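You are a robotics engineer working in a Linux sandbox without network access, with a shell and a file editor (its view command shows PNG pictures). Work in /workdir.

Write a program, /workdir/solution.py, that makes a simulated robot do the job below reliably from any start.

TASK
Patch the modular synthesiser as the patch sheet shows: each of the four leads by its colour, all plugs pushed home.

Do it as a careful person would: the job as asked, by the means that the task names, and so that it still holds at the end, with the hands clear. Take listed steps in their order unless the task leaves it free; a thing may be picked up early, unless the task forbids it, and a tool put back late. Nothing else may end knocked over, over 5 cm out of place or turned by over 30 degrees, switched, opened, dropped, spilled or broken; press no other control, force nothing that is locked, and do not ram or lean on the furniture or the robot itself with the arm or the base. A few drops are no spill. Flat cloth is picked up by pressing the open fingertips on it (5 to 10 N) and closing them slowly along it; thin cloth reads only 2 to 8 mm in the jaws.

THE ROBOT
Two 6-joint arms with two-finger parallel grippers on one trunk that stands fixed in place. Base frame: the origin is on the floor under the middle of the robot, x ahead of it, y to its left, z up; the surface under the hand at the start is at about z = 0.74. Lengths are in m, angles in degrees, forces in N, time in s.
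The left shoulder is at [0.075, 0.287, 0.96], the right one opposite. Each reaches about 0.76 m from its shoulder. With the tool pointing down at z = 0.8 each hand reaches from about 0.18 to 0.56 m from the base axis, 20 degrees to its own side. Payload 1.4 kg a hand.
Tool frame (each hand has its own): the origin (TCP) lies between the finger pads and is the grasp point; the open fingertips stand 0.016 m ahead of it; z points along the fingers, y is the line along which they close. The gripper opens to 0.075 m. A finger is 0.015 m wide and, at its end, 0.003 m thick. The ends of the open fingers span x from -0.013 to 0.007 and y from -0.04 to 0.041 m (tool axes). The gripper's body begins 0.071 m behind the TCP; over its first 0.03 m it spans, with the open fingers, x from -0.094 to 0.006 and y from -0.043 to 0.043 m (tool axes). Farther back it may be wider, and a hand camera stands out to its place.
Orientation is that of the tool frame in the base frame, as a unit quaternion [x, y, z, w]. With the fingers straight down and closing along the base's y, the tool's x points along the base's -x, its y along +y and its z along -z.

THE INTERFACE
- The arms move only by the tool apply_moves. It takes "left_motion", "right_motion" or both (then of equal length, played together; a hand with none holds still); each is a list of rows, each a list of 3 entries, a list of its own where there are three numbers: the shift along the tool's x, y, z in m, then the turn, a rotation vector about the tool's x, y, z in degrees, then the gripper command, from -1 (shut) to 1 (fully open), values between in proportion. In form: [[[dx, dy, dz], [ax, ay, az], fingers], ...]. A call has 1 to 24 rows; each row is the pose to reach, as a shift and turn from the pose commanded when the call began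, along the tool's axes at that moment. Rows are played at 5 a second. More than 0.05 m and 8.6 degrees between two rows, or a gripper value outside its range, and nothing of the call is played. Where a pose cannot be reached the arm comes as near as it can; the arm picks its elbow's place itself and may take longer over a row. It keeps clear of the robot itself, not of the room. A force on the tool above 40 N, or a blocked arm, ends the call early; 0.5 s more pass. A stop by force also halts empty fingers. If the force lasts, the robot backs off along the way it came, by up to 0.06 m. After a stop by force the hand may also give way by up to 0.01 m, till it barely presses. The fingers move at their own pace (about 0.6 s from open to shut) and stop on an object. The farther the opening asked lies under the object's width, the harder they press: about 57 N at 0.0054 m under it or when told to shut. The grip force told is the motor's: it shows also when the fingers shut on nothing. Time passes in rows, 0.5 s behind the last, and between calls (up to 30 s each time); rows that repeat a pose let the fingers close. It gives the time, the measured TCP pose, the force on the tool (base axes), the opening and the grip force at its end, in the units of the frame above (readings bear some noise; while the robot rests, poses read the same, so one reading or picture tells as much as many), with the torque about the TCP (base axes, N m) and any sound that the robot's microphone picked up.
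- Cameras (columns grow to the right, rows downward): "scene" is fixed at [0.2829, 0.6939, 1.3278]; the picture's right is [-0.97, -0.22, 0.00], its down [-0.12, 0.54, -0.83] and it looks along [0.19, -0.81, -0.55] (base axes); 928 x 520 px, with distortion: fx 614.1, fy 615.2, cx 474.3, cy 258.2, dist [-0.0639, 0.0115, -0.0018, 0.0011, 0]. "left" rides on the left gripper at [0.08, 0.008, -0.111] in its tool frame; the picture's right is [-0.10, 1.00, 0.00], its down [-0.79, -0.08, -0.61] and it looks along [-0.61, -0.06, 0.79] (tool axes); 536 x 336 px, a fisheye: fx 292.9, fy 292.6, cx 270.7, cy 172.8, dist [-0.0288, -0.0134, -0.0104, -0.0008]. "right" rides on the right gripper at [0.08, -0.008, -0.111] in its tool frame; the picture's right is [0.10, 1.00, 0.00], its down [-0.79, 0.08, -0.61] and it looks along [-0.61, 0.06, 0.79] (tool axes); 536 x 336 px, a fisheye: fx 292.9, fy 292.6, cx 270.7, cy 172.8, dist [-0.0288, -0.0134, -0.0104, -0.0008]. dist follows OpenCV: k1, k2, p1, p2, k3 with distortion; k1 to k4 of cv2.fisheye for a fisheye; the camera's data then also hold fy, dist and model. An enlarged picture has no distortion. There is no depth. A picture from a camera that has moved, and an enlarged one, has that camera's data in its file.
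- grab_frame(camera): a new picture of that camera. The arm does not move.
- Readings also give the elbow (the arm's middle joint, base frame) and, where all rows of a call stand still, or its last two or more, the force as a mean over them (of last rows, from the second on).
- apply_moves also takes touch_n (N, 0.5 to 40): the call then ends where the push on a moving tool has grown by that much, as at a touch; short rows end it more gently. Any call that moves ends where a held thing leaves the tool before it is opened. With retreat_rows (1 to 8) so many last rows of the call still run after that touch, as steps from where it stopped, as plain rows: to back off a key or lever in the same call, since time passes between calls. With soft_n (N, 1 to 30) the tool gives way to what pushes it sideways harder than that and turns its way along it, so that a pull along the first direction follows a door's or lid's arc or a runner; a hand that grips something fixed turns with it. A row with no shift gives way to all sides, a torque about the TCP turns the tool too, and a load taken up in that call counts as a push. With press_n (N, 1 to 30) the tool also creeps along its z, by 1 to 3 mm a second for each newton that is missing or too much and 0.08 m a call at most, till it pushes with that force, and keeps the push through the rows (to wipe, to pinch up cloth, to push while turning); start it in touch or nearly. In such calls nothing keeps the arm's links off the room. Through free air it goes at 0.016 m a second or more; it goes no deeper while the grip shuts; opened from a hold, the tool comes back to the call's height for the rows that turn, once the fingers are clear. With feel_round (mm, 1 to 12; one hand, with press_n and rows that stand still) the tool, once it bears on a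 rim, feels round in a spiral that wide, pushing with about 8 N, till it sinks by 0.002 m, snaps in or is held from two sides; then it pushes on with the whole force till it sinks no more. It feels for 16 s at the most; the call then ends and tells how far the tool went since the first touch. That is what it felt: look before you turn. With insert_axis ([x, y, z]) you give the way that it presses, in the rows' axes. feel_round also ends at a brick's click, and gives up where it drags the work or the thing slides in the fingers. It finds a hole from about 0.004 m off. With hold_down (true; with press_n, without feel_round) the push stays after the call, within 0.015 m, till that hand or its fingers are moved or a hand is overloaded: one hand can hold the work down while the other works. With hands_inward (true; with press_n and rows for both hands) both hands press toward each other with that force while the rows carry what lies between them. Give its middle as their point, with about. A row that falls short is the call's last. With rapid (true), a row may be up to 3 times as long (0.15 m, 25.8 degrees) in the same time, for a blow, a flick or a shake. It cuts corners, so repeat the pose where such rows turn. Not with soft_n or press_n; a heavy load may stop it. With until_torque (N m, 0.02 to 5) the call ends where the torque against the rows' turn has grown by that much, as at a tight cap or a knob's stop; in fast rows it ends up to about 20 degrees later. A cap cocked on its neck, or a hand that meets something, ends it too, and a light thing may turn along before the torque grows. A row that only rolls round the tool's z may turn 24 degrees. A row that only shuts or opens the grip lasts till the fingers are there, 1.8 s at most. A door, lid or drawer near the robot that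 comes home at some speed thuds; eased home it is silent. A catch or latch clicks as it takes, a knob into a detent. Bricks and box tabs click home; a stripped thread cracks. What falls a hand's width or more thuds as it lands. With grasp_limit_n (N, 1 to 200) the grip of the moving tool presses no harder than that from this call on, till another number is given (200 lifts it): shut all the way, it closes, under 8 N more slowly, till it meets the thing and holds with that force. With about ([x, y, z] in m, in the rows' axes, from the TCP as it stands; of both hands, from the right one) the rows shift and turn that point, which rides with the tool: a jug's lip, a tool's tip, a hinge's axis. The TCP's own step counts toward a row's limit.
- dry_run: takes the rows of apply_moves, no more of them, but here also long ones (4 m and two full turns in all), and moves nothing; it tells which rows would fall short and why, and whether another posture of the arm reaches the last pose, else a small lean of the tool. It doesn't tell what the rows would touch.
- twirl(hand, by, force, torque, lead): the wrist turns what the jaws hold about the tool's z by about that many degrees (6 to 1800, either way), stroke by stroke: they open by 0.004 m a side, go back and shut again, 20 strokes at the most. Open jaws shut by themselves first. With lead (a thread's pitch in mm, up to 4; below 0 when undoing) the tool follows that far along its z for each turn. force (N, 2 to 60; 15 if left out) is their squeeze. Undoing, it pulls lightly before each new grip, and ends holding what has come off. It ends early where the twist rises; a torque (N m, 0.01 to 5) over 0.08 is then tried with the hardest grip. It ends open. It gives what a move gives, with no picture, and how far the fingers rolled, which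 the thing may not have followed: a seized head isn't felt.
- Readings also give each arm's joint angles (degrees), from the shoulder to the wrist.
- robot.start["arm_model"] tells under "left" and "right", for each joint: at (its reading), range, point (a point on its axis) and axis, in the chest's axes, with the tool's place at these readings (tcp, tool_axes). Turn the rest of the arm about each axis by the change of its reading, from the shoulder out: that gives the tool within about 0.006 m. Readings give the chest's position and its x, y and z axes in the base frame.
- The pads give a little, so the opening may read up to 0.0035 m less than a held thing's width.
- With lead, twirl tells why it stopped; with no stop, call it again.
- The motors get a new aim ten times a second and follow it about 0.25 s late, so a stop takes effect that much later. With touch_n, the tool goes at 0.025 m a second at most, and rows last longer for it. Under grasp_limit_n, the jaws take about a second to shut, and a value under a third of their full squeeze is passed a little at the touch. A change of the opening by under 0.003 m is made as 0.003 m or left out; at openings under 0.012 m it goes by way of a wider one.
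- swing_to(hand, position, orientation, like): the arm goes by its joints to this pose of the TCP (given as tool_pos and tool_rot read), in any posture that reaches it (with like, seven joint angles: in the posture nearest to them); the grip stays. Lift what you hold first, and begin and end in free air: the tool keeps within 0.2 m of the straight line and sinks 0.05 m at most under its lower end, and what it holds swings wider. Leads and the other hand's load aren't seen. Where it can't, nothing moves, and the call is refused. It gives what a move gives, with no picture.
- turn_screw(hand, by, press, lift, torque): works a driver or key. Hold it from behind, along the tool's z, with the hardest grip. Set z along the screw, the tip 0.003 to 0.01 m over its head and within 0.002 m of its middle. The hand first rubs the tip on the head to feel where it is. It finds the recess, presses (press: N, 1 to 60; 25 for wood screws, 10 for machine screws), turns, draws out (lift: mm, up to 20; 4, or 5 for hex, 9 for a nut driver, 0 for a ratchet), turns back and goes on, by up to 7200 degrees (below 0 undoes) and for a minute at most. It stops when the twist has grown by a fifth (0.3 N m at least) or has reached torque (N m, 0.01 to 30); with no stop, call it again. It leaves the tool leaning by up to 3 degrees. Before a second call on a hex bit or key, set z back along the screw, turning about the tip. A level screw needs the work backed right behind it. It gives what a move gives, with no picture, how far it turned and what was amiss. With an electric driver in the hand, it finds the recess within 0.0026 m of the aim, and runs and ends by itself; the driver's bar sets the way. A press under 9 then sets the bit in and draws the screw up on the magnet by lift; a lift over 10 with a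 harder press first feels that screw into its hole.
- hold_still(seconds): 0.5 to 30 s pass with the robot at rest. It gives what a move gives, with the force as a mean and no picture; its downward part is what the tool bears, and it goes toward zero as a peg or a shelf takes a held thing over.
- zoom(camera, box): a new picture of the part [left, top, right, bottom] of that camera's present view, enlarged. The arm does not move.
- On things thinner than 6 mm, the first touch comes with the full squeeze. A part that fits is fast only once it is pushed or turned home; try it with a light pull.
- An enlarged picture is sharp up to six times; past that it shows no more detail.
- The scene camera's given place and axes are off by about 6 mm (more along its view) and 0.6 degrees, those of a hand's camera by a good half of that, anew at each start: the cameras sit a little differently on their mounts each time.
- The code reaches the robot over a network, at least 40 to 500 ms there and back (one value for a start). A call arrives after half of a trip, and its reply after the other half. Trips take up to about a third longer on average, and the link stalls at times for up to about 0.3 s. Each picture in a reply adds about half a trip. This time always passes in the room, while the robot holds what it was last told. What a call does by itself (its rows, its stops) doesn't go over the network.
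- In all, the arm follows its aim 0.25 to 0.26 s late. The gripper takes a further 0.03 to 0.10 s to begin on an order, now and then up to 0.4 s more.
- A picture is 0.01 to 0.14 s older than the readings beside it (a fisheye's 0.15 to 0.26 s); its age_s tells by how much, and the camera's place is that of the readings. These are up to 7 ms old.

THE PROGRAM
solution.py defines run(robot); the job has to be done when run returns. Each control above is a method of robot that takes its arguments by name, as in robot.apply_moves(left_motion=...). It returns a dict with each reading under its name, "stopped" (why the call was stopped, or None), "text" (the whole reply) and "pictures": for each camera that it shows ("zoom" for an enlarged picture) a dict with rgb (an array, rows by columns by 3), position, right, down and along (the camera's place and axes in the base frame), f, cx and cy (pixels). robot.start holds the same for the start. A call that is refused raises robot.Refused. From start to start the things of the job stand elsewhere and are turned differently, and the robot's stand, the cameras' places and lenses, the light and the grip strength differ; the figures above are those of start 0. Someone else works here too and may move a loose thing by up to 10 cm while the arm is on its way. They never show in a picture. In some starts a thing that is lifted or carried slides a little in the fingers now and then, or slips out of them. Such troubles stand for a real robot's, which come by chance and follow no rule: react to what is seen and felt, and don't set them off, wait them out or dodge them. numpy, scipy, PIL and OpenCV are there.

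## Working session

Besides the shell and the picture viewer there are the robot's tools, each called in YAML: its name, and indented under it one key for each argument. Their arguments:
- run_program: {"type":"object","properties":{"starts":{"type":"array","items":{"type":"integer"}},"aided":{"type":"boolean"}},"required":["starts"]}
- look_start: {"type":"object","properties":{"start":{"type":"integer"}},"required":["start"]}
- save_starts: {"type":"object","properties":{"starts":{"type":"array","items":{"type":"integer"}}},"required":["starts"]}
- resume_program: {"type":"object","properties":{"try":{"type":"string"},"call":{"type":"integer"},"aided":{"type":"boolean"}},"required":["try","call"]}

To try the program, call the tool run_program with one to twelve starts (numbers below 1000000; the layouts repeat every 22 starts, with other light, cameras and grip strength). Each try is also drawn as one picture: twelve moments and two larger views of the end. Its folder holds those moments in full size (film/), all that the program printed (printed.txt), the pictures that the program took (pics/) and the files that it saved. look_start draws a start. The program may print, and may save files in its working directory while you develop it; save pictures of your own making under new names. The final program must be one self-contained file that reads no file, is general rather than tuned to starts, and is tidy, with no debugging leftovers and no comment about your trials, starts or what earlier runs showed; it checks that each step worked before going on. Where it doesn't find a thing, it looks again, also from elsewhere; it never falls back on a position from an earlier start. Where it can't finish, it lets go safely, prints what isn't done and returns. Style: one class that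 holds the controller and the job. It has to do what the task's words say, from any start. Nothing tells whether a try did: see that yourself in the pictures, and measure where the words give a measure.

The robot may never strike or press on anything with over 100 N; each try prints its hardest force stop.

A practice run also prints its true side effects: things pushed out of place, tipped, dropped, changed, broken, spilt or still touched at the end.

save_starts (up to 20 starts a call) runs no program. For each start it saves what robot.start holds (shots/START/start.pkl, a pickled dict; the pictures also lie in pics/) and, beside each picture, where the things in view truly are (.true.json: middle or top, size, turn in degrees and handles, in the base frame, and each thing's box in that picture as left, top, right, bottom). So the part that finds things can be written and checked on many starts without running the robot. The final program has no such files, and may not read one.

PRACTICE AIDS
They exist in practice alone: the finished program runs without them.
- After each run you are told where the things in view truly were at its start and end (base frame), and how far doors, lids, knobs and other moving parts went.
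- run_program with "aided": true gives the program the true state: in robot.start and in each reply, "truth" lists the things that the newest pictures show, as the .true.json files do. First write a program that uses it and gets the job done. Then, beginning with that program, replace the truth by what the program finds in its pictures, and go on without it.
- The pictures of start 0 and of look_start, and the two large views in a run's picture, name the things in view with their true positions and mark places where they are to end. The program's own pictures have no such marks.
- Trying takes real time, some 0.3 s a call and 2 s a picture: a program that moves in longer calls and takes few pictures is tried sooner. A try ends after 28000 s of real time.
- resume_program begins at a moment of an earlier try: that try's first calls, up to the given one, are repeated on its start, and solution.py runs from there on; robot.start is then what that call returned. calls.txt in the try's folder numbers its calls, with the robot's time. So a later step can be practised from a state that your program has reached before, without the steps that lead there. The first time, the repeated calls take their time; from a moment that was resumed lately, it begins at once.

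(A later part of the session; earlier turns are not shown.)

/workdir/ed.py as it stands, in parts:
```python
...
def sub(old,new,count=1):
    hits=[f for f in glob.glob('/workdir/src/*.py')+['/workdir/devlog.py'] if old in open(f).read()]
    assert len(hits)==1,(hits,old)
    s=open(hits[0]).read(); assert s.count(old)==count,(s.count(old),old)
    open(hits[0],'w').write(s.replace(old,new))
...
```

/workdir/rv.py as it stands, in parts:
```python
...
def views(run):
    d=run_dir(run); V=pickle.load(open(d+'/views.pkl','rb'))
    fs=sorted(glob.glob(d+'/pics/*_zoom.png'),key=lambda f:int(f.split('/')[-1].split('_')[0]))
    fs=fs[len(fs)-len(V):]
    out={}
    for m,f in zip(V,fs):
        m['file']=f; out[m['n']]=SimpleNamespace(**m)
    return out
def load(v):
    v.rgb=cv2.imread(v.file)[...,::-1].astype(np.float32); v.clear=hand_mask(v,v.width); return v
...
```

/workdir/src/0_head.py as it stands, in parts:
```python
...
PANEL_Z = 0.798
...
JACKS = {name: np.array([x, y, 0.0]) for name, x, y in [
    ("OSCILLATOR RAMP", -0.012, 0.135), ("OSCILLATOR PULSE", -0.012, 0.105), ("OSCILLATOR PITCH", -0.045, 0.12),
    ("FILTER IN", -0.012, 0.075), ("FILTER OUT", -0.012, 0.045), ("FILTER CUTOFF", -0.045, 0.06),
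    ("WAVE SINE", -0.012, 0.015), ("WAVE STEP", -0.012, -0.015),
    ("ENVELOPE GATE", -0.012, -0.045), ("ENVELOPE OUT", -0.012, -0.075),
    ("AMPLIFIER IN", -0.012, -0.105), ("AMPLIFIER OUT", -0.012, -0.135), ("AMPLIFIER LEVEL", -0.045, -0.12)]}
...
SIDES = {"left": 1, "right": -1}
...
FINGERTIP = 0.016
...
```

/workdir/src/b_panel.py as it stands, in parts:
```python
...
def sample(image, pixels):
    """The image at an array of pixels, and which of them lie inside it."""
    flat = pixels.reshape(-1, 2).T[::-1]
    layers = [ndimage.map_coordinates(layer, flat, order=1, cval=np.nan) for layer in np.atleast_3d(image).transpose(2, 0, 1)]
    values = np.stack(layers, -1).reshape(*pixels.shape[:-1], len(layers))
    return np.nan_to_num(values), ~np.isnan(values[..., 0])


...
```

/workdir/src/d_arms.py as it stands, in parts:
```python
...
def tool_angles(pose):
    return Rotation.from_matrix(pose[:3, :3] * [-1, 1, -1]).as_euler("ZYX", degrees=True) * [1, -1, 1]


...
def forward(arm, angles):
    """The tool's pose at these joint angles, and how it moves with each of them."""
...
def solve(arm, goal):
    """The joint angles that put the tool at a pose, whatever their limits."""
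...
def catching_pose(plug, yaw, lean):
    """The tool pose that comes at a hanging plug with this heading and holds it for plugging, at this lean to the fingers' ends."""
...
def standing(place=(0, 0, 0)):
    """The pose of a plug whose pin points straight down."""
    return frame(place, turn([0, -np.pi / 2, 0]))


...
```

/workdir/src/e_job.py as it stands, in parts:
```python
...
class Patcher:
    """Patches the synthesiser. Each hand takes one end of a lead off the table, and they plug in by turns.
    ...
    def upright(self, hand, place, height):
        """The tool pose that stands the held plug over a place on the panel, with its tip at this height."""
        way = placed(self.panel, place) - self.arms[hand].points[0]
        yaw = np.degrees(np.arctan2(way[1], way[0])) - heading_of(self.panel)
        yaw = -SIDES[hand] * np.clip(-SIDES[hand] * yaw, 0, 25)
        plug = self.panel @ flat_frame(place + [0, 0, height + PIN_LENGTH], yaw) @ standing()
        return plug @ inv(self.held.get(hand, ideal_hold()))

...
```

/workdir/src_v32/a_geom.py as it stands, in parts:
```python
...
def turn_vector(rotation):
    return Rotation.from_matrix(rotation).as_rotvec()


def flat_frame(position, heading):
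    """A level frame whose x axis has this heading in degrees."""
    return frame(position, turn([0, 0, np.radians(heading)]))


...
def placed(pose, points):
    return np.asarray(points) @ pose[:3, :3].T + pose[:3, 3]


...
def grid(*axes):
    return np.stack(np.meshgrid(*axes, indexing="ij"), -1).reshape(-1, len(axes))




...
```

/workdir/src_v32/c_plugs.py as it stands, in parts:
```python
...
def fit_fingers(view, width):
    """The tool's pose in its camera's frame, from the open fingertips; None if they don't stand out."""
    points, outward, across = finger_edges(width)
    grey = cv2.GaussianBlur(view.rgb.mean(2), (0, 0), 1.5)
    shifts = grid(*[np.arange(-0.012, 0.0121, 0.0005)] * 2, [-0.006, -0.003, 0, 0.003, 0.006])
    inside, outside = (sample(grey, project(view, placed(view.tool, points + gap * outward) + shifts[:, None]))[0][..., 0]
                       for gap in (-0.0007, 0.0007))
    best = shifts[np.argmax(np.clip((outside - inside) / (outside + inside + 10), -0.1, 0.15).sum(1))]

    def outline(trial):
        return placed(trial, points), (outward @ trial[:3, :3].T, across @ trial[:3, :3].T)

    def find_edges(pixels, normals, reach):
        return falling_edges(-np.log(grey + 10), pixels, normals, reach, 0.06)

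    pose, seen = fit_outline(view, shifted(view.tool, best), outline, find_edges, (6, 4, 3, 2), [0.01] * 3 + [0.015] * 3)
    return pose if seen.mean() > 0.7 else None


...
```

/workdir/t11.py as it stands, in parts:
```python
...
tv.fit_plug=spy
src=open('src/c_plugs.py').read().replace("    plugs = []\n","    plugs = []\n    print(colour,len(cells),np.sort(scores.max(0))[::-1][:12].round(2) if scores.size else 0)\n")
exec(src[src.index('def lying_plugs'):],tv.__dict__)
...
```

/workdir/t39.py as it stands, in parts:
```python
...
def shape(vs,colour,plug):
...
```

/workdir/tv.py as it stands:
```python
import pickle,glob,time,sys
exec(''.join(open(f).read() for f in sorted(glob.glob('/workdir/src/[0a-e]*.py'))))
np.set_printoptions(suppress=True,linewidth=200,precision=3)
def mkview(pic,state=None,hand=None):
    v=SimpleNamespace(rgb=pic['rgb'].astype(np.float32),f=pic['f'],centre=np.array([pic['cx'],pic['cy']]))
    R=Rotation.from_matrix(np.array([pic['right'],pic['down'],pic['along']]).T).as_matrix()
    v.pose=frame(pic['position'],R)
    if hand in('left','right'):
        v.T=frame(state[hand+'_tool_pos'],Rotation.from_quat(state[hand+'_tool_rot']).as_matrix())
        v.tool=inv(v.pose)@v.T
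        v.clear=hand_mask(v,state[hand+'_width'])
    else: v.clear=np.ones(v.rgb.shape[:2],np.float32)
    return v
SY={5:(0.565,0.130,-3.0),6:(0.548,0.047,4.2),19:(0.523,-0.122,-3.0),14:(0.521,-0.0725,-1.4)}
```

View /workdir/view/m.png

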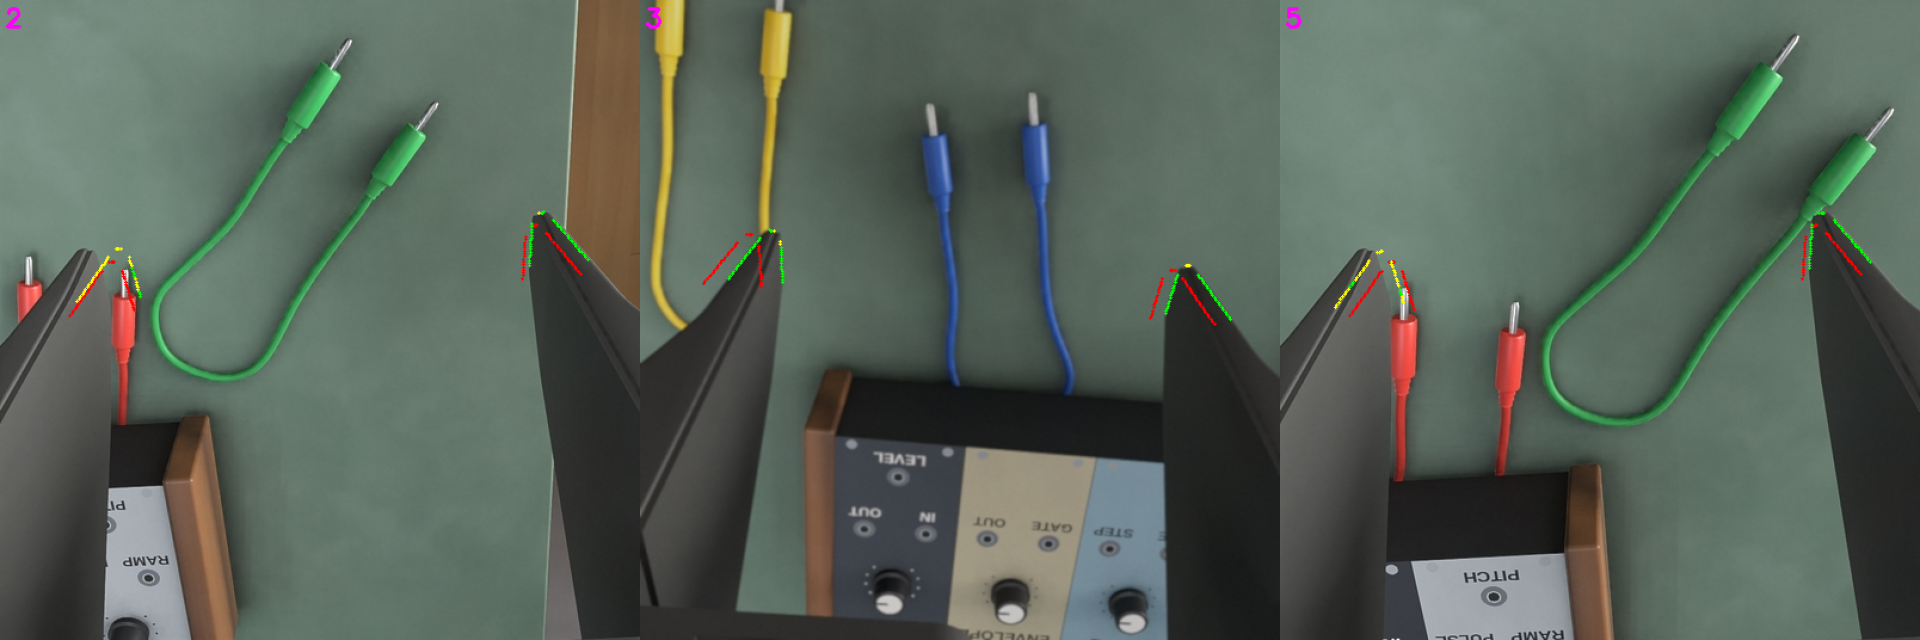

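```bash
cd /workdir && cat > /tmp/p.py <<'EOF'
from ed import *
sub('src/c_plugs.py','''    shifts = grid(*[np.arange(-0.012, 0.0121, 0.0005)] * 2, [-0.006, -0.003, 0, 0.003, 0.006])
    inside, outside = (sample(grey,''','''    shifts = grid(*[np.arange(-0.015, 0.0151, 0.0006)] * 2, np.arange(-0.024, 0.0241, 0.002))
    inside, outside = (sample(grey,''')
EOF
cat ed.py; PYTHONPATH=. python /tmp/p.py; cat > t51.py <<'EOF'
exec(open('rv.py').read().split("if __name__")[0])
import os
from multiprocessing import Pool
def one(d):
    run=os.path.basename(d); out=[]
    try: V=views(run)
    except Exception as e: return out
    for n in sorted(V)[:5]:
        if n>9: continue
        try: v=load(V[n])
        except Exception: continue
        if v.rgb.shape[0]!=v.rgb.shape[1] or abs(v.width-0.075)>0.001: continue
        if not 700<v.f<800: continue
        t=time.process_time(); p=fit_fingers(v,v.width); t=time.process_time()-t
        if p is None: out.append((run,n,v.hand,None)); continue
        tip=[0,0,FINGERTIP]
        out.append((run,n,v.hand,np.r_[(placed(p,tip)-placed(v.tool,tip))*1e3,np.degrees(turn_vector(p[:3,:3]@v.tool[:3,:3].T)),t]))
    return out
ds=[d for d in sorted(glob.glob('runs/0[23]*')) if os.path.exists(d+'/views.pkl')]
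R=sum(Pool(8).map(one,ds),[])
A=np.array([r[3] for r in R if r[3] is not None]); print(len(R),len(A),A.mean(0),A.std(0),A.min(0),A.max(0),sep='\n')
for r in R:
    if r[3] is None or abs(r[3][2])>7: print(r)
EOF
nproc; time python t51.py
```

```text
import glob
def sub(old,new,count=1):
    hits=[f for f in glob.glob('/workdir/src/*.py')+['/workdir/devlog.py'] if old in open(f).read()]
    assert len(hits)==1,(hits,old)
    s=open(hits[0]).read(); assert s.count(old)==count,(s.count(old),old)
    open(hits[0],'w').write(s.replace(old,new))
def method(name,new):
    """replace a whole function or method"""
    import re
    for f in glob.glob('/workdir/src/*.py'):
        s=open(f).read()
        m=re.search(r'^( *)def %s\(.*?(?=^\1def |^\1# ---|^def |^class |^# ---|\Z)'%name,s,re.S|re.M)
        if m:
            gap=m.group(0)[len(m.group(0).rstrip('\n')):]
            open(f,'w').write(s[:m.start()]+(new.strip('\n')+gap if new.strip() else '')+s[m.end():]); return
    assert 0,name
2Traceback (most recent call last):
  File "/tmp/p.py", line 2, in <module>
    sub('src/c_plugs.py','''    shifts = grid(*[np.arange(-0.012, 0.0121, 0.0005)] * 2, [-0.006, -0.003, 0, 0.003, 0.006])
    ~~~^^^^^^^^^^^^^^^^^^^^^^^^^^^^^^^^^^^^^^^^^^^^^^^^^^^^^^^^^^^^^^^^^^^^^^^^^^^^^^^^^^^^^^^^^^^^^^^^^^^^^^^^^^^^^^^^^^^
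        inside, outside = (sample(grey,''','''    shifts = grid(*[np.arange(-0.015, 0.0151, 0.0006)] * 2, np.arange(-0.024, 0.0241, 0.002))
        ^^^^^^^^^^^^^^^^^^^^^^^^^^^^^^^^^^^^^^^^^^^^^^^^^^^^^^^^^^^^^^^^^^^^^^^^^^^^^^^^^^^^^^^^^^^^^^^^^^^^^^^^^^^^^^^^^^^^^^^^^^^^^^^^^^^
        inside, outside = (sample(grey,''')
        ^^^^^^^^^^^^^^^^^^^^^^^^^^^^^^^^^^^
  File "/workdir/ed.py", line 4, in sub
    assert len(hits)==1,(hits,old)
           ^^^^^^^^^^^^
AssertionError: ([], 'src/c_plugs.py')
/workdir/t51.py:21: RuntimeWarning: Mean of empty slice.
  A=np.array([r[3] for r in R if r[3] is not None]); print(len(R),len(A),A.mean(0),A.std(0),A.min(0),A.max(0),sep='\n')
numpy/_core/_methods.py:144: RuntimeWarning: invalid value encountered in scalar divide
  ret = ret.dtype.type(ret / rcount)
numpy/_core/_methods.py:222: RuntimeWarning: Degrees of freedom <= 0 for slice
  ret = _var(a, axis=axis, dtype=dtype, out=out, ddof=ddof,
numpy/_core/_methods.py:180: RuntimeWarning: invalid value encountered in divide
  arrmean = um.true_divide(arrmean, div, out=arrmean,
numpy/_core/_methods.py:214: RuntimeWarning: invalid value encountered in scalar divide
  ret = ret.dtype.type(ret / rcount)
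Traceback (most recent call last):
  File "/workdir/t51.py", line 21, in <module>
    A=np.array([r[3] for r in R if r[3] is not None]); print(len(R),len(A),A.mean(0),A.std(0),A.min(0),A.max(0),sep='\n')
                                                                                              ~~~~~^^^
ValueError: zero-size array to reduction operation minimum which has no identity

real	0m3.395s
user	0m4.283s
sys	0m0.834s
```

```bash
cd /workdir && sed -i "s#sub('src/c_plugs.py',#sub(#" /tmp/p.py && PYTHONPATH=. python /tmp/p.py; python - <<'EOF'
exec(open('rv.py').read().split("if __name__")[0])
V=views('036_start234'); print([(n,round(V[n].f)) for n in V])
V=views('035_start220'); print([(n,round(V[n].f)) for n in V][:8])
EOF
```

```text
[(2, 670), (3, 670), (5, 670), (7, 670), (9, 670)]
[(2, 670), (3, 670), (5, 337), (6, 337), (8, 337), (9, 337), (11, 337), (12, 337)]
```

```bash
cd /workdir && sed -i 's/700<v.f<800/620<v.f<720/; s/Pool(8)/Pool(2)/' t51.py && time python t51.py
```

```text
101
101
[ 0.184  0.34  -1.065 -0.009 -0.007  0.206  0.701]
[2.623 1.914 4.415 0.098 0.086 0.284 0.057]
[ -7.143  -3.663 -12.373  -0.22   -0.224  -0.579   0.62 ]
[6.734 6.79  8.187 0.179 0.238 0.985 0.869]
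('022_start105', 2, 'left', array([ 0.54 ,  2.193, -8.668, -0.009,  0.074,  0.591,  0.649]))
('022_start109', 2, 'left', array([-2.9  , -2.153, -7.509,  0.05 , -0.224,  0.448,  0.791]))
('024_start114', 3, 'right', array([-1.639, -2.097,  8.187, -0.009, -0.065, -0.019,  0.688]))
('024_start118', 3, 'right', array([ 1.681, -0.971, -8.634, -0.046, -0.076,  0.   ,  0.682]))
('035_start223', 2, 'left', array([-0.359,  2.535, -7.04 , -0.027, -0.139,  0.292,  0.695]))
('035_start225', 3, 'right', array([-2.847, -0.29 , -7.118, -0.212, -0.102,  0.1  ,  0.649]))
('035_start226', 3, 'right', array([-6.18 , -1.659, -8.843,  0.138, -0.015, -0.011,  0.654]))
('035_start228', 2, 'left', array([-0.589,  1.209, -9.572, -0.052, -0.064,  0.475,  0.62 ]))
('036_start234', 2, 'left', array([ -2.076,  -0.395, -12.373,   0.067,   0.108,   0.389,   0.636]))
('036_start234', 5, 'left', array([ -1.984,  -0.563, -12.059,  -0.086,   0.007,   0.464,   0.788]))
('036_start234', 7, 'left', array([ -1.719,  -1.029, -10.989,  -0.098,  -0.12 ,   0.851,   0.631]))
('036_start234', 9, 'left', array([ -1.688,  -1.011, -11.151,  -0.14 ,  -0.102,   0.683,   0.632]))
real	0m48.657s
user	1m6.504s
sys	0m8.825s
```

```bash
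cd /workdir && cat tc.py; python tc.py 036_start235 "INJECT" 3 | head -30; python tc.py 036_start235 "> unplug" 45 | head -70
```

```text
# compact trace: tc.py RUN pattern|number [lines]
import sys,re,glob
d=sorted(glob.glob(f'/workdir/runs/{sys.argv[1]}*'))[-1]; L=open(d+'/trace.txt').read().split('\n')
a=sys.argv[2]; i=next(i for i,l in enumerate(L) if (l.split()[:1] and l.split()[0].isdigit() and int(l.split()[0])>=int(a) if a.isdigit() else re.search(a,l)))
out=[]
for l in L[i:]:
    l=re.sub(r' +',' ',l).replace('[ ','[').replace(' ]',']').replace('hand out of reach, approached as far as the arm can','OOR').strip()
    l=re.sub(r"'stops so far: [^']*',? ?",'',l).replace('[]','').replace('. ',' ').replace('.]',']')
    l=re.sub(r'mv t\d+ r[\d.]+ ','',l); l=re.sub(r'sight True <[^>]*>','S',l).replace('true plug ','T').replace('array','').replace(' tip in tool','')
    l=l.replace('the arm would meet the other arm','ARM').replace('hand would fall short','short')
    if ' dry ' in l: l=l[:70]
    if re.match(r'\d+ tip ',l) and out: out[-1]=re.sub(r' [lr] \[[^\]]*\]','',out[-1],count=1)+' '+l.split(' ',1)[1].replace(',',''); continue
    out.append(l[:220])
print('\n'.join(out[:int(sys.argv[3]) if len(sys.argv)>3 else 999]))
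96 INJECT panel panel2 [-1.7 73.5 0]
96 > approach left [-12 135 0]
97 12 r [302.5 -240.6 969.9] [2.2 -4.9 1.1] F[-1.6 0 -0.8] w74.9 g0
237 > unplug left
237 > take_standing left [-12 45 0] 0
237 > approach left [-12 45 0]
238 5 r [302.9 -267.5 969.7] [2.3 -4.8 1.1] F[0.2 1.1 -0.8] w74.9 g0
239 20 l [496.5 10.1 852.5] [-25.8 60.3 2.6] F[-0.8 0.8 1] w74.6 g0
240 S
241 5 l [525.7 14.2 817.2] [-25.6 60.9 2.4] F[-2.1 0.7 0.8] w22.4 g0
242 3 l [535.2 10.1 808.3] [-25.2 60.7 1.7] F[-1 0.5 0.1] w22.4 g0
243 4 l [536 11.6 808.4] [-25.8 60.7 2.7] F[-1.3 0.8 1.1] w9.6 g60
244 7 [-25.4 61.1 2.1] F[2.3 -1.2 -9.5] w9.6 g60 tip [-10.5 44.1 -11.3] (([540. 4. 808]) 0)
245 2 [-25.2 61.2 2.1] F[1.9 -0.8 -11.8] w9.6 g60 tip [-10.2 44.4 -10.8] (([540. 4. 808]) 0)
246 2 [-25.4 61.3 2.3] F[1.1 -0.6 -12.7] w9.6 g60 tip [-8.8 45.7 -10.4] (([540. 4. 808]) 0)
247 2 [-25.6 61.4 2.5] F[0.9 -0.9 -14.8] w9.6 g60 tip [-9.5 44 -9.6] (([540. 4. 808]) 0)
248 2 [-25.6 61.5 2.3] F[1.7 -0.8 -16.4] w9.6 g60 tip [-9 44.1 -9] (([540. 4. 808]) 0)
249 2 [-25.5 61.6 2.5] F[0.2 1.2 -16.4] w9.6 g60 tip [-8.9 43.9 -6.6] (([540. 4. 810]) 0)
250 2 [-25.5 61.6 2.5] F[-0.3 0.9 -17.7] w9.6 g60 tip [-8.9 43.9 -6.6] (([540. 4. 810]) 0)
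251 2 [-25.5 61.6 2.5] F[0.7 0.2 -17.7] w9.6 g60 tip [-9 43.9 -6.5] (([540. 4. 810]) 0)
252 2 [-25.5 61.6 2.5] F[0.5 -0.9 -17.6] w9.6 g60 tip [-9 43.9 -6.5] (([540. 4. 810]) 0)
253 2 [-25.5 61.6 2.5] F[-0.4 0.5 -15.9] w9.6 g60 tip [-9 43.9 -6.5] (([540. 4. 810]) 0)
254 2 [-25.5 61.6 2.5] F[0.4 0.9 -16.2] w9.6 g60 tip [-9 43.9 -6.4] (([540. 4. 810]) 0)
255 21 l [540.8 8.6 821.2] [-25.2 62.6 2.1] F[-1 0 1.4] w9.6 g60 ['heard: pop']
255 > let_go left
256 2 l [540.4 8.9 820.7] [-25.3 62.4 2.2] F[-0.6 -0.3 1.1] w17.6 g0
257 5 l [500.1 27 840.2] [-25.9 62.2 2.7] F[1.2 -1.3 -1.3] w17.6 g0
258 3 l [491.1 28.6 877.2] [-26 62.1 2.6] F[0.5 -0.2 -0.7] w49.6 g0
258 ! unplug RuntimeError('a plug does not come out of its jack')
258 ! take_end RuntimeError('a plug does not come out of its jack')
258 ! take_lead RuntimeError('a plug does not come out of its jack')
258 > back_off
259 20 l [303 397 972.4] [-1.1 -4.7 -1.9] F[-1.9 -1.1 -1.2] w49.6 g0
260 8 r [305.1 -396.4 969.4] [2.1 -4 1.9] F[1.8 -1.3 0.6] w74.9 g0
260 > take_lead 2
260 > take_end right
260 > unplug left
260 > take_standing left [-12 45 0] 0
260 > approach left [-12 45 0]
261 5 r [302.6 -268.8 969.6] [2.3 -4.7 1.2] F[-0.8 0.2 -0.8] w74.9 g0
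262 20 l [495.5 9 853.5] [-25.6 60.3 2.2] F[-2 2 0.9] w49.6 g0
263 S
264 5 l [526.1 13.4 817.5] [-25.2 60.8 1.8] F[-1.6 0.4 0] w21.8 g0
265 3 l [535.4 8.9 807.9] [-25.6 60.6 2.2] F[-0.9 0.5 0.7] w21.8 g0
266 4 l [536.3 9.4 808.1] [-25.4 60.7 2] F[-0.7 1.3 -0.1] w0.0 g46
266 > let_go left
267 2 l [536.2 9.5 807.8] [-25.8 60.6 2.3] F[-0.7 0.6 0.4] w17.9 g0
268 5 l [496.6 27.6 828.3] [-26.4 60.1 2.9] F[1.3 0.3 -1.1] w17.9 g0
```

```bash
cd /workdir && grep -c "> unplug" runs/036*/trace.txt; grep -c "pop" runs/036*/trace.txt; for r in 231 232 236 237; do grep -q "> unplug" runs/036_start$r*/trace.txt && python tc.py 036_start$r "> unplug" 24 | tail -16 | cut -c1-150; done
```

```text
runs/036_start231/trace.txt:1
runs/036_start232/trace.txt:0
runs/036_start234/trace.txt:0
runs/036_start235/trace.txt:7
runs/036_start236/trace.txt:0
runs/036_start237/trace.txt:1
runs/036_start231/trace.txt:1
runs/036_start232/trace.txt:0
runs/036_start234/trace.txt:0
runs/036_start235/trace.txt:1
runs/036_start236/trace.txt:0
runs/036_start237/trace.txt:1
700 4 r [523.8 -7.1 814.8] [19.7 61.9 3.7] F[-0.9 -0.8 1.1] w9.5 g55
701 6 [19.3 62.8 4.2] F[-0.1 -1.4 -8.6] w9.5 g55 tip [-10.4 15.4 -10.5] (([530. -3. 810]) 1)
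702 2 [19.5 63.1 4.1] F[0 -0.4 -10.4] w9.5 g55 tip [-9.7 16.2 -8.1] (([531. -2. 812]) 1)
703 2 [19.4 63.1 4.1] F[-1.3 -1.1 -11.7] w9.5 g55 tip [-9.6 16.4 -5.5] (([531. -2. 814]) 1)
704 2 r [555.1 14.8 912.2] [4.7 76.6 19.3] F[-1.2 -1.3 -3] w9.5 g55 ['heard: pop']
705 3 r [553.1 14.6 904.9] [7.1 75.5 16.7] F[1.8 1.4 -1.2] w9.5 g54
706 inspect True grip [10.6 0 -3.7] axis 27.0 -0.2
706 > hoist right
707 2 l [310 285.8 971.2] [0.3 -3.4 0.9] F[0.4 0.2 -0.3] w75.0 g0
707 > draw right [<[380 13.9 1030] h-180>]
708 3 r [533.2 13.9 911.9] [9.4 68.5 12.4] F[-0.2 -0.1 -1.2] w9.5 g55
709 3 r [514.3 13.9 925.3] [8.2 62.1 11.2] F[1.1 -0.2 -0.8] w9.5 g55
710 3 r [494.6 13.7 940.5] [7.1 55.9 9.9] F[-0.3 0.2 -0.9] w9.5 g55
711 3 r [474.5 13.9 952.4] [6.5 49.3 7.9] F[1 -0.8 -0.9] w9.5 g55
712 3 r [456.5 13.2 972.1] [4.8 43.6 7.2] F[-3.1 -2.4 -1.8] w9.5 g56
713 3 r [438.1 13.1 986.3] [3.6 37.3 5.6] F[0.8 -0.7 0.6] w9.5 g55
150 4 r [516.4 -6.7 823.9] [15.8 64.6 2.8] F[-2 -0.7 1.2] w9.2 g52
151 6 [15.7 65.1 2.8] F[-0.4 -0.3 -7.7] w9.2 g52 tip [-9.3 75.4 -9.7] (([528. -9. 808]) 1)
152 2 [15.7 65.2 2.8] F[2 0.2 -11.1] w9.2 g52 tip [-9.3 75.8 -9.1] (([528. -9. 808]) 1)
153 2 [15.5 65.4 2.9] F[0.4 -0.4 -11.4] w9.2 g52 tip [-8.7 75.9 -7.8] (([528. -9. 809]) 1)
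154 2 [15.7 65.9 2.6] F[-2.6 -3.6 -10.6] w9.2 g52 tip [-8.4 76.2 -4.4] (([528. -9. 812]) 1)
155 2 r [559.9 25 996.5] [-82.9 79.8 102.6] F[0.3 0.1 2.3] w8.9 g52 ['heard: pop']
156 2 r [559.5 25.3 994.9] [-80.6 80.2 100.3] F[-0.8 -0.6 0.6] w8.9 g52
157 inspect True grip [11.9 -0.1 -3.9] axis 27.0 -0.2
157 > hoist right
158 3 l [330.2 295.5 971.2] [3.5 2 -2] F[0.9 0 0.5] w74.7 g0
158 > draw right [<[380 36.4 1030] h-180>]
159 3 r [544.6 26.2 992.5] [-43 78.9 61.3] F[-0.1 -0.1 -0.5] w8.9 g52
160 3 r [529.6 26.6 996.1] [-23 74.5 39.5] F[-0.7 -0.4 -0.8] w8.9 g52
161 3 r [514.8 27.4 998.3] [-13.4 69.1 28.2] F[0 -0.6 -1.4] w8.9 g52
162 3 r [499.4 27.6 1002.6] [-8.2 63.2 21.4] F[-0.3 0.6 -0.5] w8.9 g52
163 3 r [484.7 27.8 1010.5] [-5.9 57.6 17.2] F[-0.3 0.5 -0.3] w8.9 g52
```

```bash
cd /workdir && grep -n "force stop\|stopped\|overload\|above 40" runs/036_start232*/trace.txt | cut -c1-260 | head; cat devlog.py | head -110
```

```text
243:182       mv t206 r3.5 2 r [557.8 148.4 819.4] [27.1 46.4 -1.6] F[-1.8  0.2  4.2] w18.1 g0 stopped in row 1 (right hand): the force on the tool passed its limit at 42 N (the readings are from after the stop); the commanded pose is now the measured one ['st


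# ================================================================ development logging (not in the final file)
import time as _time, pickle as _pickle, functools as _ft, traceback as _tb
np.set_printoptions(suppress=True, linewidth=220, precision=1)
_LOG = open("trace.txt", "w"); _VIEWS = []; _S = SimpleNamespace(n=0, depth=0, truth={}, t0=_time.time())
def _p(*a):
    print("%3d" % _S.n, " " * _S.depth, *a, file=_LOG, flush=True)
def _fmt(v):
    if isinstance(v, np.ndarray) and v.shape == (4, 4): return "<%s h%.0f>" % (v[:3, 3] * 1e3, heading_of(v))
    if isinstance(v, np.ndarray): return str(v * 1e3) if v.size < 7 else "arr"
    if isinstance(v, (list, tuple)): return "[" + ",".join(_fmt(k) for k in v[:4]) + "]"
    if isinstance(v, float): return "%.4f" % v
    if isinstance(v, (str, bool, int, np.bool_)) or v is None: return str(v)
    return getattr(v, "__name__", "_")
class _Robot:
    def __init__(s, r): s.r = r; s.start = r.start; s.Refused = r.Refused
    def __getattr__(s, name):
        def call(**kw):
            if hasattr(_S, "job"): _STATES[_S.n] = _pickle.dumps({k: v for k, v in vars(_S.job).items() if k not in ("robot", "reading")})
            assert _S.n < 1500
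            _S.n += 1; t = _time.time(); m = getattr(s.r, name)(**kw)
            if m.get("truth") is not None: _S.truth = m["truth"]
            if name == "dry_run" and "short" in m["text"]: _p("dry", m["text"][:200])
            if name == "apply_moves":
                hs = [h for h in SIDES if h + "_motion" in kw]
                extra = [l for l in m["text"].split("\n") if not l.startswith(("time", "left_", "right_", "chest", "left joints", "right joints"))]
                _p("mv", "t%.0f r%.1f" % (m["time"], _time.time() - t), len(kw[hs[0] + "_motion"]), *["%s %s %s F%s w%.1f g%.0f" % (h[0], np.array(m[h + "_tool_pos"]) * 1e3,
                   tool_angles(frame(0, Rotation.from_quat(m[h + "_tool_rot"]).as_matrix())), np.array(m[h + "_force"]), m[h + "_width"] * 1e3, m[h + "_finger_force"]) for h in hs], m["stopped"] or "", extra or "")
            return m
        return call
def _wrap(name, after=None):
    f = getattr(Patcher, name)
    @_ft.wraps(f)
    def g(self, *a, **k):
        if after is None: _p(">", name, *map(_fmt, a))
        _S.depth += 1
        try: r = f(self, *a, **k)
        except Exception as e:
            _S.depth -= 1; _p("!", name, repr(e)); raise
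        _S.depth -= 1
        if after: after(self, r, *a)
        elif r is not None: _p("<", name, _fmt(r))
        return r
    setattr(Patcher, name, g)
def _true_plug(colour, near):
    c = [t for t in _S.truth if t["name"] == str(colour) + " patch plug"]
    return min(c, key=lambda t: norm(t["centre"] - near)) if c else None
def _look(self, v, hand, box):
    _VIEWS.append(dict(n=_S.n, hand=hand, f=v.f, centre=v.centre, pose=v.pose, tool=v.tool, width=self.reading[hand + "_width"], held=self.held.get(hand), panel=self.panel, truth=_S.truth, colour=self.colour))
def _held(self, hand):
    H = self.held[hand]
    return "grip %s axis %.1f %.1f" % (placed(inv(H), [0, 0, FINGERTIP]) * 1e3, np.degrees(np.arctan2(-H[2, 0], -H[0, 0])), np.degrees(np.arcsin(H[1, 0])))
def _inspect(self, r, hand, *a):
    _p("inspect", r, _held(self, hand))
def _sight(self, r, hand, *a):
    out = ""
    if hand in self.held:
        out = "pitch %.1f " % np.degrees(np.arcsin((inv(self.panel) @ self.pose(hand) @ self.held[hand])[0, 0])) + "tip %s" % (self.tip(hand) * 1e3)
        cen = placed(self.pose(hand) @ self.held[hand], [0.01, 0, 0]); t = _true_plug(self.colour, cen)
        if t: out += " true plug %s tilt %s" % (np.array(t["centre"]) * 1e3, t["tilt"])
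    _p("sight", r is not None, _fmt(self.panel), out)
def _near(self, r, hand, *a):
    t = r is not None and _true_plug(self.colour, middle_of(r))
    _p("plug_near", _fmt(r), "err %s %.0f tilt %.1f true %.0f" % ((placed(r, [0.01, 0, 0]) - t["centre"]) * 1e3, (heading_of(r) - t["yaw"] + 90) % 360 - 180, np.degrees(np.arcsin(r[2, 0])), 90 - t["tilt"]) if t else "")
def _explain(self, r, s):
    _p("explain", r, len(s), {h: np.degrees(e) for h, e in self.joint_error.items()}, {h: (self.mount[h][:3, 3] - self.told_mount[h][:3, 3]) * 1e3 for h in SIDES}, _fmt(self.panel))
_LAG = []
def _lag(self, r, commands, *a):
    for h in commands:
        _LAG.append(dict(n=_S.n, hand=h, cmd=solve(self.arms[h], self.command[h]), read=solve(self.arms[h], self.read_pose(h)), angles=self.angles(h), force=self.reading[h + "_force"],
                         stopped=self.reading["stopped"], path=[solve(self.arms[h], c) for c in commands[h]], held=h in self.held, tip=self.tip(h) if h in self.held else None))
    for h in commands:
        if h in self.held and -0.025 < self.tip(h)[2] < -0.002 and self.tip(h)[0] > -0.065:
            t = _true_plug(self.colour, self.pose(h)[:3, 3]); _p("   tip", self.tip(h) * 1e3, t and (np.array(t["centre"]) * 1e3, t["tilt"]))
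_wrap("play", _lag)
def _lean(self, r, hand, *a):
    t = _true_plug(self.colour, self.pose(hand)[:3, 3])
    _p("lean", r, _held(self, hand), "tilt %.1f" % np.degrees(np.arccos((self.pose(hand) @ self.held[hand])[2, 0])), t and t["tilt"])
_wrap("measure_lean", _lean)
def _hang(self, r, hand, *a):
    t = r[1] is not None and _true_plug(self.colour, middle_of(r[1]))
    _p("hanging", _fmt(r[1]), "lean %s" % np.degrees(r[1][:2, 0]) if r[1] is not None else "", "err %s true tilt %d" % ((placed(r[1], [0.01, 0, 0]) - t["centre"]) * 1e3, t["tilt"]) if t else "")
_wrap("sight_hanging", _hang)
_wrap("look", _look); _wrap("inspect", _inspect); _wrap("sight_panel", _sight); _wrap("follow_panel", _sight); _wrap("plug_near", _near); _wrap("explain", _explain)
for _n in [n for n in vars(Patcher) if not n.startswith("_") and n not in ("best_grasp sight_hanging way_in withdraw hanging_pose side_by_side shut_on_table send home_spot loose_ends report measure_lean choose_plug look inspect follow_panel sight_panel plug_near explain read_pose angles correction pose as_command reaches play move adjust grip station park first_grasp free_hands track_panel plugging_grasp carrying_grasp upright tip run touch_down way_beside free_spots rows allows waiting bear pressing leaning".split())]: _wrap(_n)
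_STATES = {}
_init = Patcher.__init__
def _init2(self, robot):
    _S.job = self; _init(self, robot)
Patcher.__init__ = _init2
def restore(robot, name, n):
    """the job as it stood after call n of a run"""
    job = Patcher.__new__(Patcher); vars(job).update(_pickle.loads(_pickle.load(open("/workdir/runs/%s/states.pkl" % name, "rb"))[n]))
    vars(job).setdefault("hook", None); vars(job).setdefault("slipped", False); vars(job).setdefault("overreach", {h: 0.0035 for h in SIDES}); vars(job).setdefault("proud", set()); vars(job).setdefault("colour", None)
    job.robot = robot; _S.n = n; _S.job = job; job.reading = robot.hold_still(seconds=0.5); return job
_run = run
def run(robot):
    try: globals().get("experiment", _run)(_Robot(robot))
    except Exception as e: _p(_tb.format_exc()[-600:] if not isinstance(e, RuntimeError) else ""); print("FAILED", repr(e))
    finally:
        _pickle.dump(_VIEWS, open("views.pkl", "wb")); _pickle.dump(_LAG, open("lag.pkl", "wb")); _pickle.dump(_STATES, open("states.pkl", "wb")); print("calls", _S.n, "real %.0f" % (_time.time() - _S.t0))
```

```bash
cd /workdir && python tc.py 036_start232 165 48 | cut -c1-190
```

```text
165 sight False <[574.5 73.7 802] h-4> pitch 0.6 tip [-18 73.5 8.9] T[553 151 831] tilt 0
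166 2 r [554 143.4 833.4] [27 46.2 -2.1] F[-3.2 -2.9 0.1] w9.2 g55
167 sight False <[575.7 74.3 802.7] h-3> pitch 0.1 tip [-17.5 71.8 -0.2] T[554 150 823] tilt 1
168 2 r [556.3 145.1 843.6] [26.7 46.7 -1.9] F[-0.6 -0.5 -0.4] w9.2 g55
169 sight False <[575.2 73.9 802] h-4> pitch -0.2 tip [-14.4 74.6 10.8] T[556 152 833] tilt 1
169 < aim [909.2 416.3 -0]
170 8 r [553.7 142.1 831.2] [28 45 -2.9] F[-1.7 -0.8 1.9] w8.9 g55
171 sight False <[575.2 73.9 802] h-4> pitch 0.8 tip [-17.4 70.6 -1.9] T[556 151 822] tilt 1
172 5 [27.9 45.6 -2.7] F[-0.1 0.2 2.6] w8.9 g55 ['right OOR: row 5 (row 5: the arm is stretched; short by 0.003 m and 0.0 degrees)'] tip [-14.9 71.8 -5.2] (([559. 153. 818]) 1)
173 sight False <[575.2 73.9 802] h-4> pitch 0.4 tip [-14.9 71.8 -5.2] T[559 153 818] tilt 1
173 < find_hole True
173 > ease_in right
174 8 [26.5 46.7 -1.2] F[0.5 0.4 5.6] w8.9 g55 tip [-13.7 74.8 -6.7] (([559. 152. 818]) 1)
175 sight False <[574.3 73.9 800.2] h-3> pitch -0.2 tip [-12.6 74.9 -4.6] T[559 152 818] tilt 1
175 < ease_in 0
175 > push_home right 0
176 5 [26.9 45.9 -1.6] F[-2.4 -0.6 14.2] w8.9 g55 tip [-14.5 73.5 -13.3] (([559. 152. 813]) 1)
176 stage 12 0 0
177 3 [27 45.8 -1.6] F[-2.6 -1.2 17.8] w8.9 g55 tip [-15.4 72.7 -15.3] (([559. 152. 812]) 1)
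177 stage 16 0 0
178 3 [27.5 45.1 -1.9] F[-1.4 0.3 19.6] w8.9 g55 ['heard: snap'] tip [-17 71.4 -22.6] (([559. 152. 808]) 1)
178 stage 19 0.0 0
179 13 [27.3 44.4 -1.9] F[-1.3 -0.6 13.1] w8.9 g55 ['right OOR: row 4 (row 4: the arm is stretched; short by 0.013 m and 1.0 degrees)'] tip [-16.5 71.8 -18] (([559. 152. 808]) 1)
180 11 [27.4 44.5 -2.2] F[-3.7 -1.5 16.9] w8.9 g55 tip [-16.3 71.7 -17.5] (([559. 152. 808]) 1)
181 2 [27.4 44.5 -2.2] F[-2.8 -0.5 16.4] w8.9 g55 tip [-16 71.6 -18.8] (([559. 152. 808]) 1)
181 < push_home True
181 > release right [-12 75 0]
181 > let_go right
182 2 r [557.8 148.4 819.4] [27.1 46.4 -1.6] F[-1.8 0.2 4.2] w18.1 g0 stopped in row 1 (right hand): the force on the tool passed its limit at 42 N (the readings are from after the stop); th
183 5 r [519.1 127.2 836.5] [27.8 42.9 -2.5] F[-0.5 0.5 0.2] w18.1 g0 
184 3 r [524.2 135.7 854.9] [27 46.3 -1.4] F[0.1 0.2 -1.1] w18.1 g0 
185 3 r [515.2 136.6 895.8] [26.9 46.3 -1.1] F[0.8 -1 -0.1] w50.0 g0 
185 > gap_under right [-12 75 0]
186 S
186 < gap_under -0.0000
187 3 r [476.5 100.2 909.7] [26.8 46.5 -1] F[0.6 1.2 -0.2] w50.0 g0 
187 > seat left [-12 135 0]
187 > approach left [-12 135 0]
188 12 r [305.9 -234.4 972.1] [3.3 -3.9 2.6] F[0.5 -0.4 0.3] w75.1 g0 
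189 5 l [518.4 219.9 853.3] [-5.8 63.3 -1.9] F[-1.1 0.1 0.7] w8.9 g56 
190 S pitch 0.3 tip [-52.9 142.1 34.3] T[522 221 856] tilt 1
190 > find_hole left [-12 135 0] [0,0,0]
191 5 l [556.1 212.2 830.7] [-4.8 63.2 -3.1] F[-1.9 0.4 0.9] w8.9 g55 
192 inspect True grip [9.5 0 -4.9] axis 24.4 0.2
192 > aim left [-12 135 0]
193 sight False <[574.2 71.3 799.1] h-3> pitch 0.4 tip [-15 135.8 11.5] T[559 213 833] tilt 0
194 3 l [557.7 212.3 823.7] [-4.6 63.5 -3.2] F[-0.4 0.4 0.8] w8.9 g55 
195 sight False <[574.1 71.7 799] h-3> pitch 0.0 tip [-13 135.6 4.5] T[561 213 826] tilt 0
```

```bash
cd /workdir && cat > t52.py <<'EOF'
exec(open('tv.py').read())
import json
for s in range(22):
    st=pickle.load(open(f'shots/{s}/start.pkl','rb'))
    tr=json.load(open(glob.glob(f'shots/{s}/**/*scene*.true.json',recursive=True)[0]))
    tr=tr if isinstance(tr,list) else tr.get('things',tr)
    sy=[t for t in tr if 'synth' in t['name']][0]
    j=Patcher(SimpleNamespace(start=st))
    c=sy.get('centre',sy.get('top')); yaw=(sy['yaw']+45)%90-45
    j.panel=flat_frame([c[0],c[1],PANEL_Z],yaw)
    out=[]
    for hand,jack in (('right',JACKS['FILTER IN']),('left',JACKS['ENVELOPE OUT'])):
        for lean in (27,37,47):
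            j.held[hand]=inv(catching_pose(standing(),0,lean))@standing()
            p=j.upright(hand,jack,-0.014); a=solve(j.arms[hand],p)
            ok=norm(forward(j.arms[hand],a)[0]-p)<1e-3
            out.append('%4.0f%s'%(np.degrees(a[2]),' ' if ok else '!'))
    print(s,np.round(c[:2],3),round(yaw),*out)
print(np.degrees(j.arms['right'].limits))
EOF
python t52.py
```

```text
Traceback (most recent call last):
  File "/workdir/t52.py", line 9, in <module>
    c=sy.get('centre',sy.get('top')); yaw=(sy['yaw']+45)%90-45
                                           ~~^^^^^^^
KeyError: 'yaw'
```

```bash
cd /workdir && python - <<'EOF'
import json,glob
tr=json.load(open(glob.glob(f'shots/5/**/*scene*.true.json',recursive=True)[0]))
tr=tr if isinstance(tr,list) else tr.get('things',tr)
for t in tr:
    if 'plug' not in t['name'] and 'lead' not in t['name']: print(str(t)[:200])
EOF
```

```text
{'name': 'oscillator knob', 'centre': [0.593, 0.248, 0.805], 'handles': [[0.593, 0.248, 0.808]], 'moves': 'turns', 'axis': [0.0, 0.0, -1.0], 'pivot': [0.593, 0.248, 0.798], 'now': -0.0, 'shut_open': [
{'name': 'filter knob', 'centre': [0.59, 0.188, 0.805], 'handles': [[0.59, 0.188, 0.808]], 'moves': 'turns', 'axis': [0.0, 0.0, -1.0], 'pivot': [0.59, 0.188, 0.798], 'now': -0.0, 'shut_open': [-135.0,
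{'name': 'wave knob', 'centre': [0.587, 0.129, 0.805], 'handles': [[0.587, 0.129, 0.808]], 'moves': 'turns', 'axis': [0.0, 0.0, -1.0], 'pivot': [0.587, 0.129, 0.798], 'now': -0.0, 'shut_open': [-135.0
{'name': 'modular synthesiser', 'centre': [0.565, 0.13, 0.77], 'size': [0.328, 0.138, 0.06], 'yaw': -93.0, 'tilt': 0, 'foot_top_z': [0.74, 0.8], 'box': [286, 261, 506, 385]}
```

```bash
cd /workdir && sed -i "s/if 'synth' in t\['name'\]/if t['name']=='modular synthesiser'/" t52.py && python t52.py
```

```text
0 [ 0.548 -0.012] -3   98    87    71    96    85    68 Traceback (most recent call last):
  File "/workdir/t52.py", line 7, in <module>
    sy=[t for t in tr if t['name']=='modular synthesiser'][0]
       ~~~~~~~~~~~~~~~~~~~~~~~~~~~~~~~~~~~~~~~~~~~~~~~~~~~^^^
IndexError: list index out of range
```

```bash
cd /workdir && python - <<'EOF'
s=open('t52.py').read()
s=s.replace("""    tr=json.load(open(glob.glob(f'shots/{s}/**/*scene*.true.json',recursive=True)[0]))
    tr=tr if isinstance(tr,list) else tr.get('things',tr)
""","""    tr=[json.load(open(f)) for f in glob.glob(f'shots/{s}/**/*.true.json',recursive=True)]
    tr=sum([t if isinstance(t,list) else t.get('things',t) for t in tr],[])
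    if not any(t['name']=='modular synthesiser' for t in tr): print(s,'unseen'); continue
""")
open('t52.py','w').write(s)
EOF
python t52.py
```

```text
0 [ 0.548 -0.012] -3   98    87    71    96    85    68 
1 unseen
2 unseen
3 [ 0.537 -0.022] -3  102    92    78    96    85    69 
4 unseen
5 [0.565 0.13 ] -3   42    41!   -4!  117   107    95 
6 [0.548 0.047] 4   88    76    56   104    94    80 
7 [0.559 0.07 ] -1   74    59    25   109    98    85 
8 unseen
9 [ 0.544 -0.087] -2  114   104    91    76    61    31 
10 unseen
11 [ 0.541 -0.018] -2  101    91    76    96    84    68 
12 unseen
13 unseen
14 unseen
15 [ 0.554 -0.041] 2  105    95    80    84    71    50 
16 [0.559 0.022] 8   94    82    65    94    82    66 
17 [ 0.532 -0.085] -6  114   104    92    83    70    48 
18 unseen
19 [ 0.523 -0.122] -3  123   114   102    70    54    18!
20 unseen
21 [0.518 0.016] 5  103    93    78   104    94    80 
[[-148.  -88.    2.  -88.    2. -118.]
 [ 173.  118.  175.   88.  178.  118.]]
```

```bash
cd /workdir && cat > /tmp/p.py <<'EOF'
from ed import *
sub('''        yaw = -SIDES[hand] * np.clip(-SIDES[hand] * yaw, 0, 25)
''','''        yaw = -SIDES[hand] * np.clip(-SIDES[hand] * yaw, 0, np.interp(norm(way[:2]), [0.65, 0.69], [25, 40]))
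''')
sub('''        """The tool pose that stands the held plug over a place on the panel, with its tip at this height."""
''','''        """The tool pose that stands the held plug over a place on the panel, with its tip at this height.

        The hand faces inward no more than its reach demands, to stay clear of the plugs beside it.
        """
''')
EOF
PYTHONPATH=. python /tmp/p.py; python - <<'EOF'
exec(open('tv.py').read())
import re
st=pickle.load(open('shots/5/start.pkl','rb'))
P={}
for f in sorted(glob.glob('runs/0[23]*/trace.txt')):
    m=re.search(r'explain True.*<\[ *([\d.]+) +(-?[\d.]+) .*h(-?\d+)>',open(f).read())
    if m: P[int(re.search(r'start(\d+)',f).group(1))%22]=(float(m.group(1))/1e3,float(m.group(2))/1e3,float(m.group(3)))
for s in sorted(P):
    j=Patcher(SimpleNamespace(start=st)); x,y,h=P[s]; j.panel=flat_frame([x,y,PANEL_Z],h); out=[]
    for hand,jack in (('right',JACKS['FILTER IN']),('left',JACKS['ENVELOPE OUT'])):
        for lean in (27,32,37,47):
            j.held[hand]=inv(catching_pose(standing(),0,lean))@standing()
            p=j.upright(hand,jack,-0.014); a=solve(j.arms[hand],p)
            ok=norm(forward(j.arms[hand],a)[0]-p)<1e-3
            out.append('%4.0f%s'%(np.degrees(a[2]),' ' if ok else '!'))
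        out.append('yaw %.0f'%tool_angles(p)[0])
    print(s,np.round(P[s],3),*out)
EOF
```

```text
0 [ 0.539 -0.01  -3.   ]   99    94    89    74  yaw 22   99    94    88    72  yaw -28
1 [ 0.536 -0.059  7.   ]  115   110   105    92  yaw 32   78    72    65    41  yaw -18
2 [ 0.534 -0.021  0.   ]  105   100    94    80  yaw 25   95    90    84    68  yaw -25
3 [ 0.537 -0.034 -4.   ]  104   100    94    80  yaw 21   94    89    82    66  yaw -29
4 [0.558 0.05  1.   ]   82    76    69    47  yaw 26  104    99    94    79  yaw -24
5 [ 0.56   0.132 -3.   ]   54    44    20    -3! yaw 37  118   114   109    96  yaw -27
6 [0.543 0.038 3.   ]   91    86    79    61  yaw 28  104   100    94    80  yaw -22
7 [ 0.565  0.078 -0.   ]   74    67    58    16  yaw 32  108   103    98    84  yaw -25
8 [ 0.554  0.007 -4.   ]   91    85    79    61  yaw 21   99    94    88    73  yaw -29
9 [ 0.543 -0.089 -2.   ]  114   110   105    92  yaw 23   77    70    62    33  yaw -30
10 [0.557 0.089 2.   ]   74    67    58    16  yaw 34  111   106   101    87  yaw -23
11 [ 0.543 -0.019 -2.   ]  101    96    90    75  yaw 23   95    90    84    67  yaw -27
12 [ 0.574  0.072 -3.   ]   71    64    54    15! yaw 32  106   101    96    82  yaw -28
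13 [ 0.548  0.028 -1.   ]   89    84    77    59  yaw 24  104    99    93    79  yaw -26
14 [ 0.514 -0.068 -0.   ]  118   114   109    97  yaw 25   88    82    75    57  yaw -25
15 [ 0.562 -0.041  2.   ]  103    98    92    78  yaw 27   81    75    68    45  yaw -23
16 [0.567 0.028 8.   ]   90    85    78    60  yaw 33   93    88    81    65  yaw -17
17 [ 0.52  -0.072 -5.   ]  115   111   106    93  yaw 20   89    83    76    58  yaw -30
18 [ 0.526 -0.007  0.   ]  104    99    93    79  yaw 25  101    96    90    75  yaw -25
19 [ 0.529 -0.118 -2.   ]  122   118   113   101  yaw 23   72    65    56    27! yaw -34
20 [0.51  0.066 0.   ]   89    83    77    59  yaw 25  119   115   110    97  yaw -25
21 [ 0.514 -0.003  2.   ]  107   102    96    83  yaw 27  103    98    92    78  yaw -23
```

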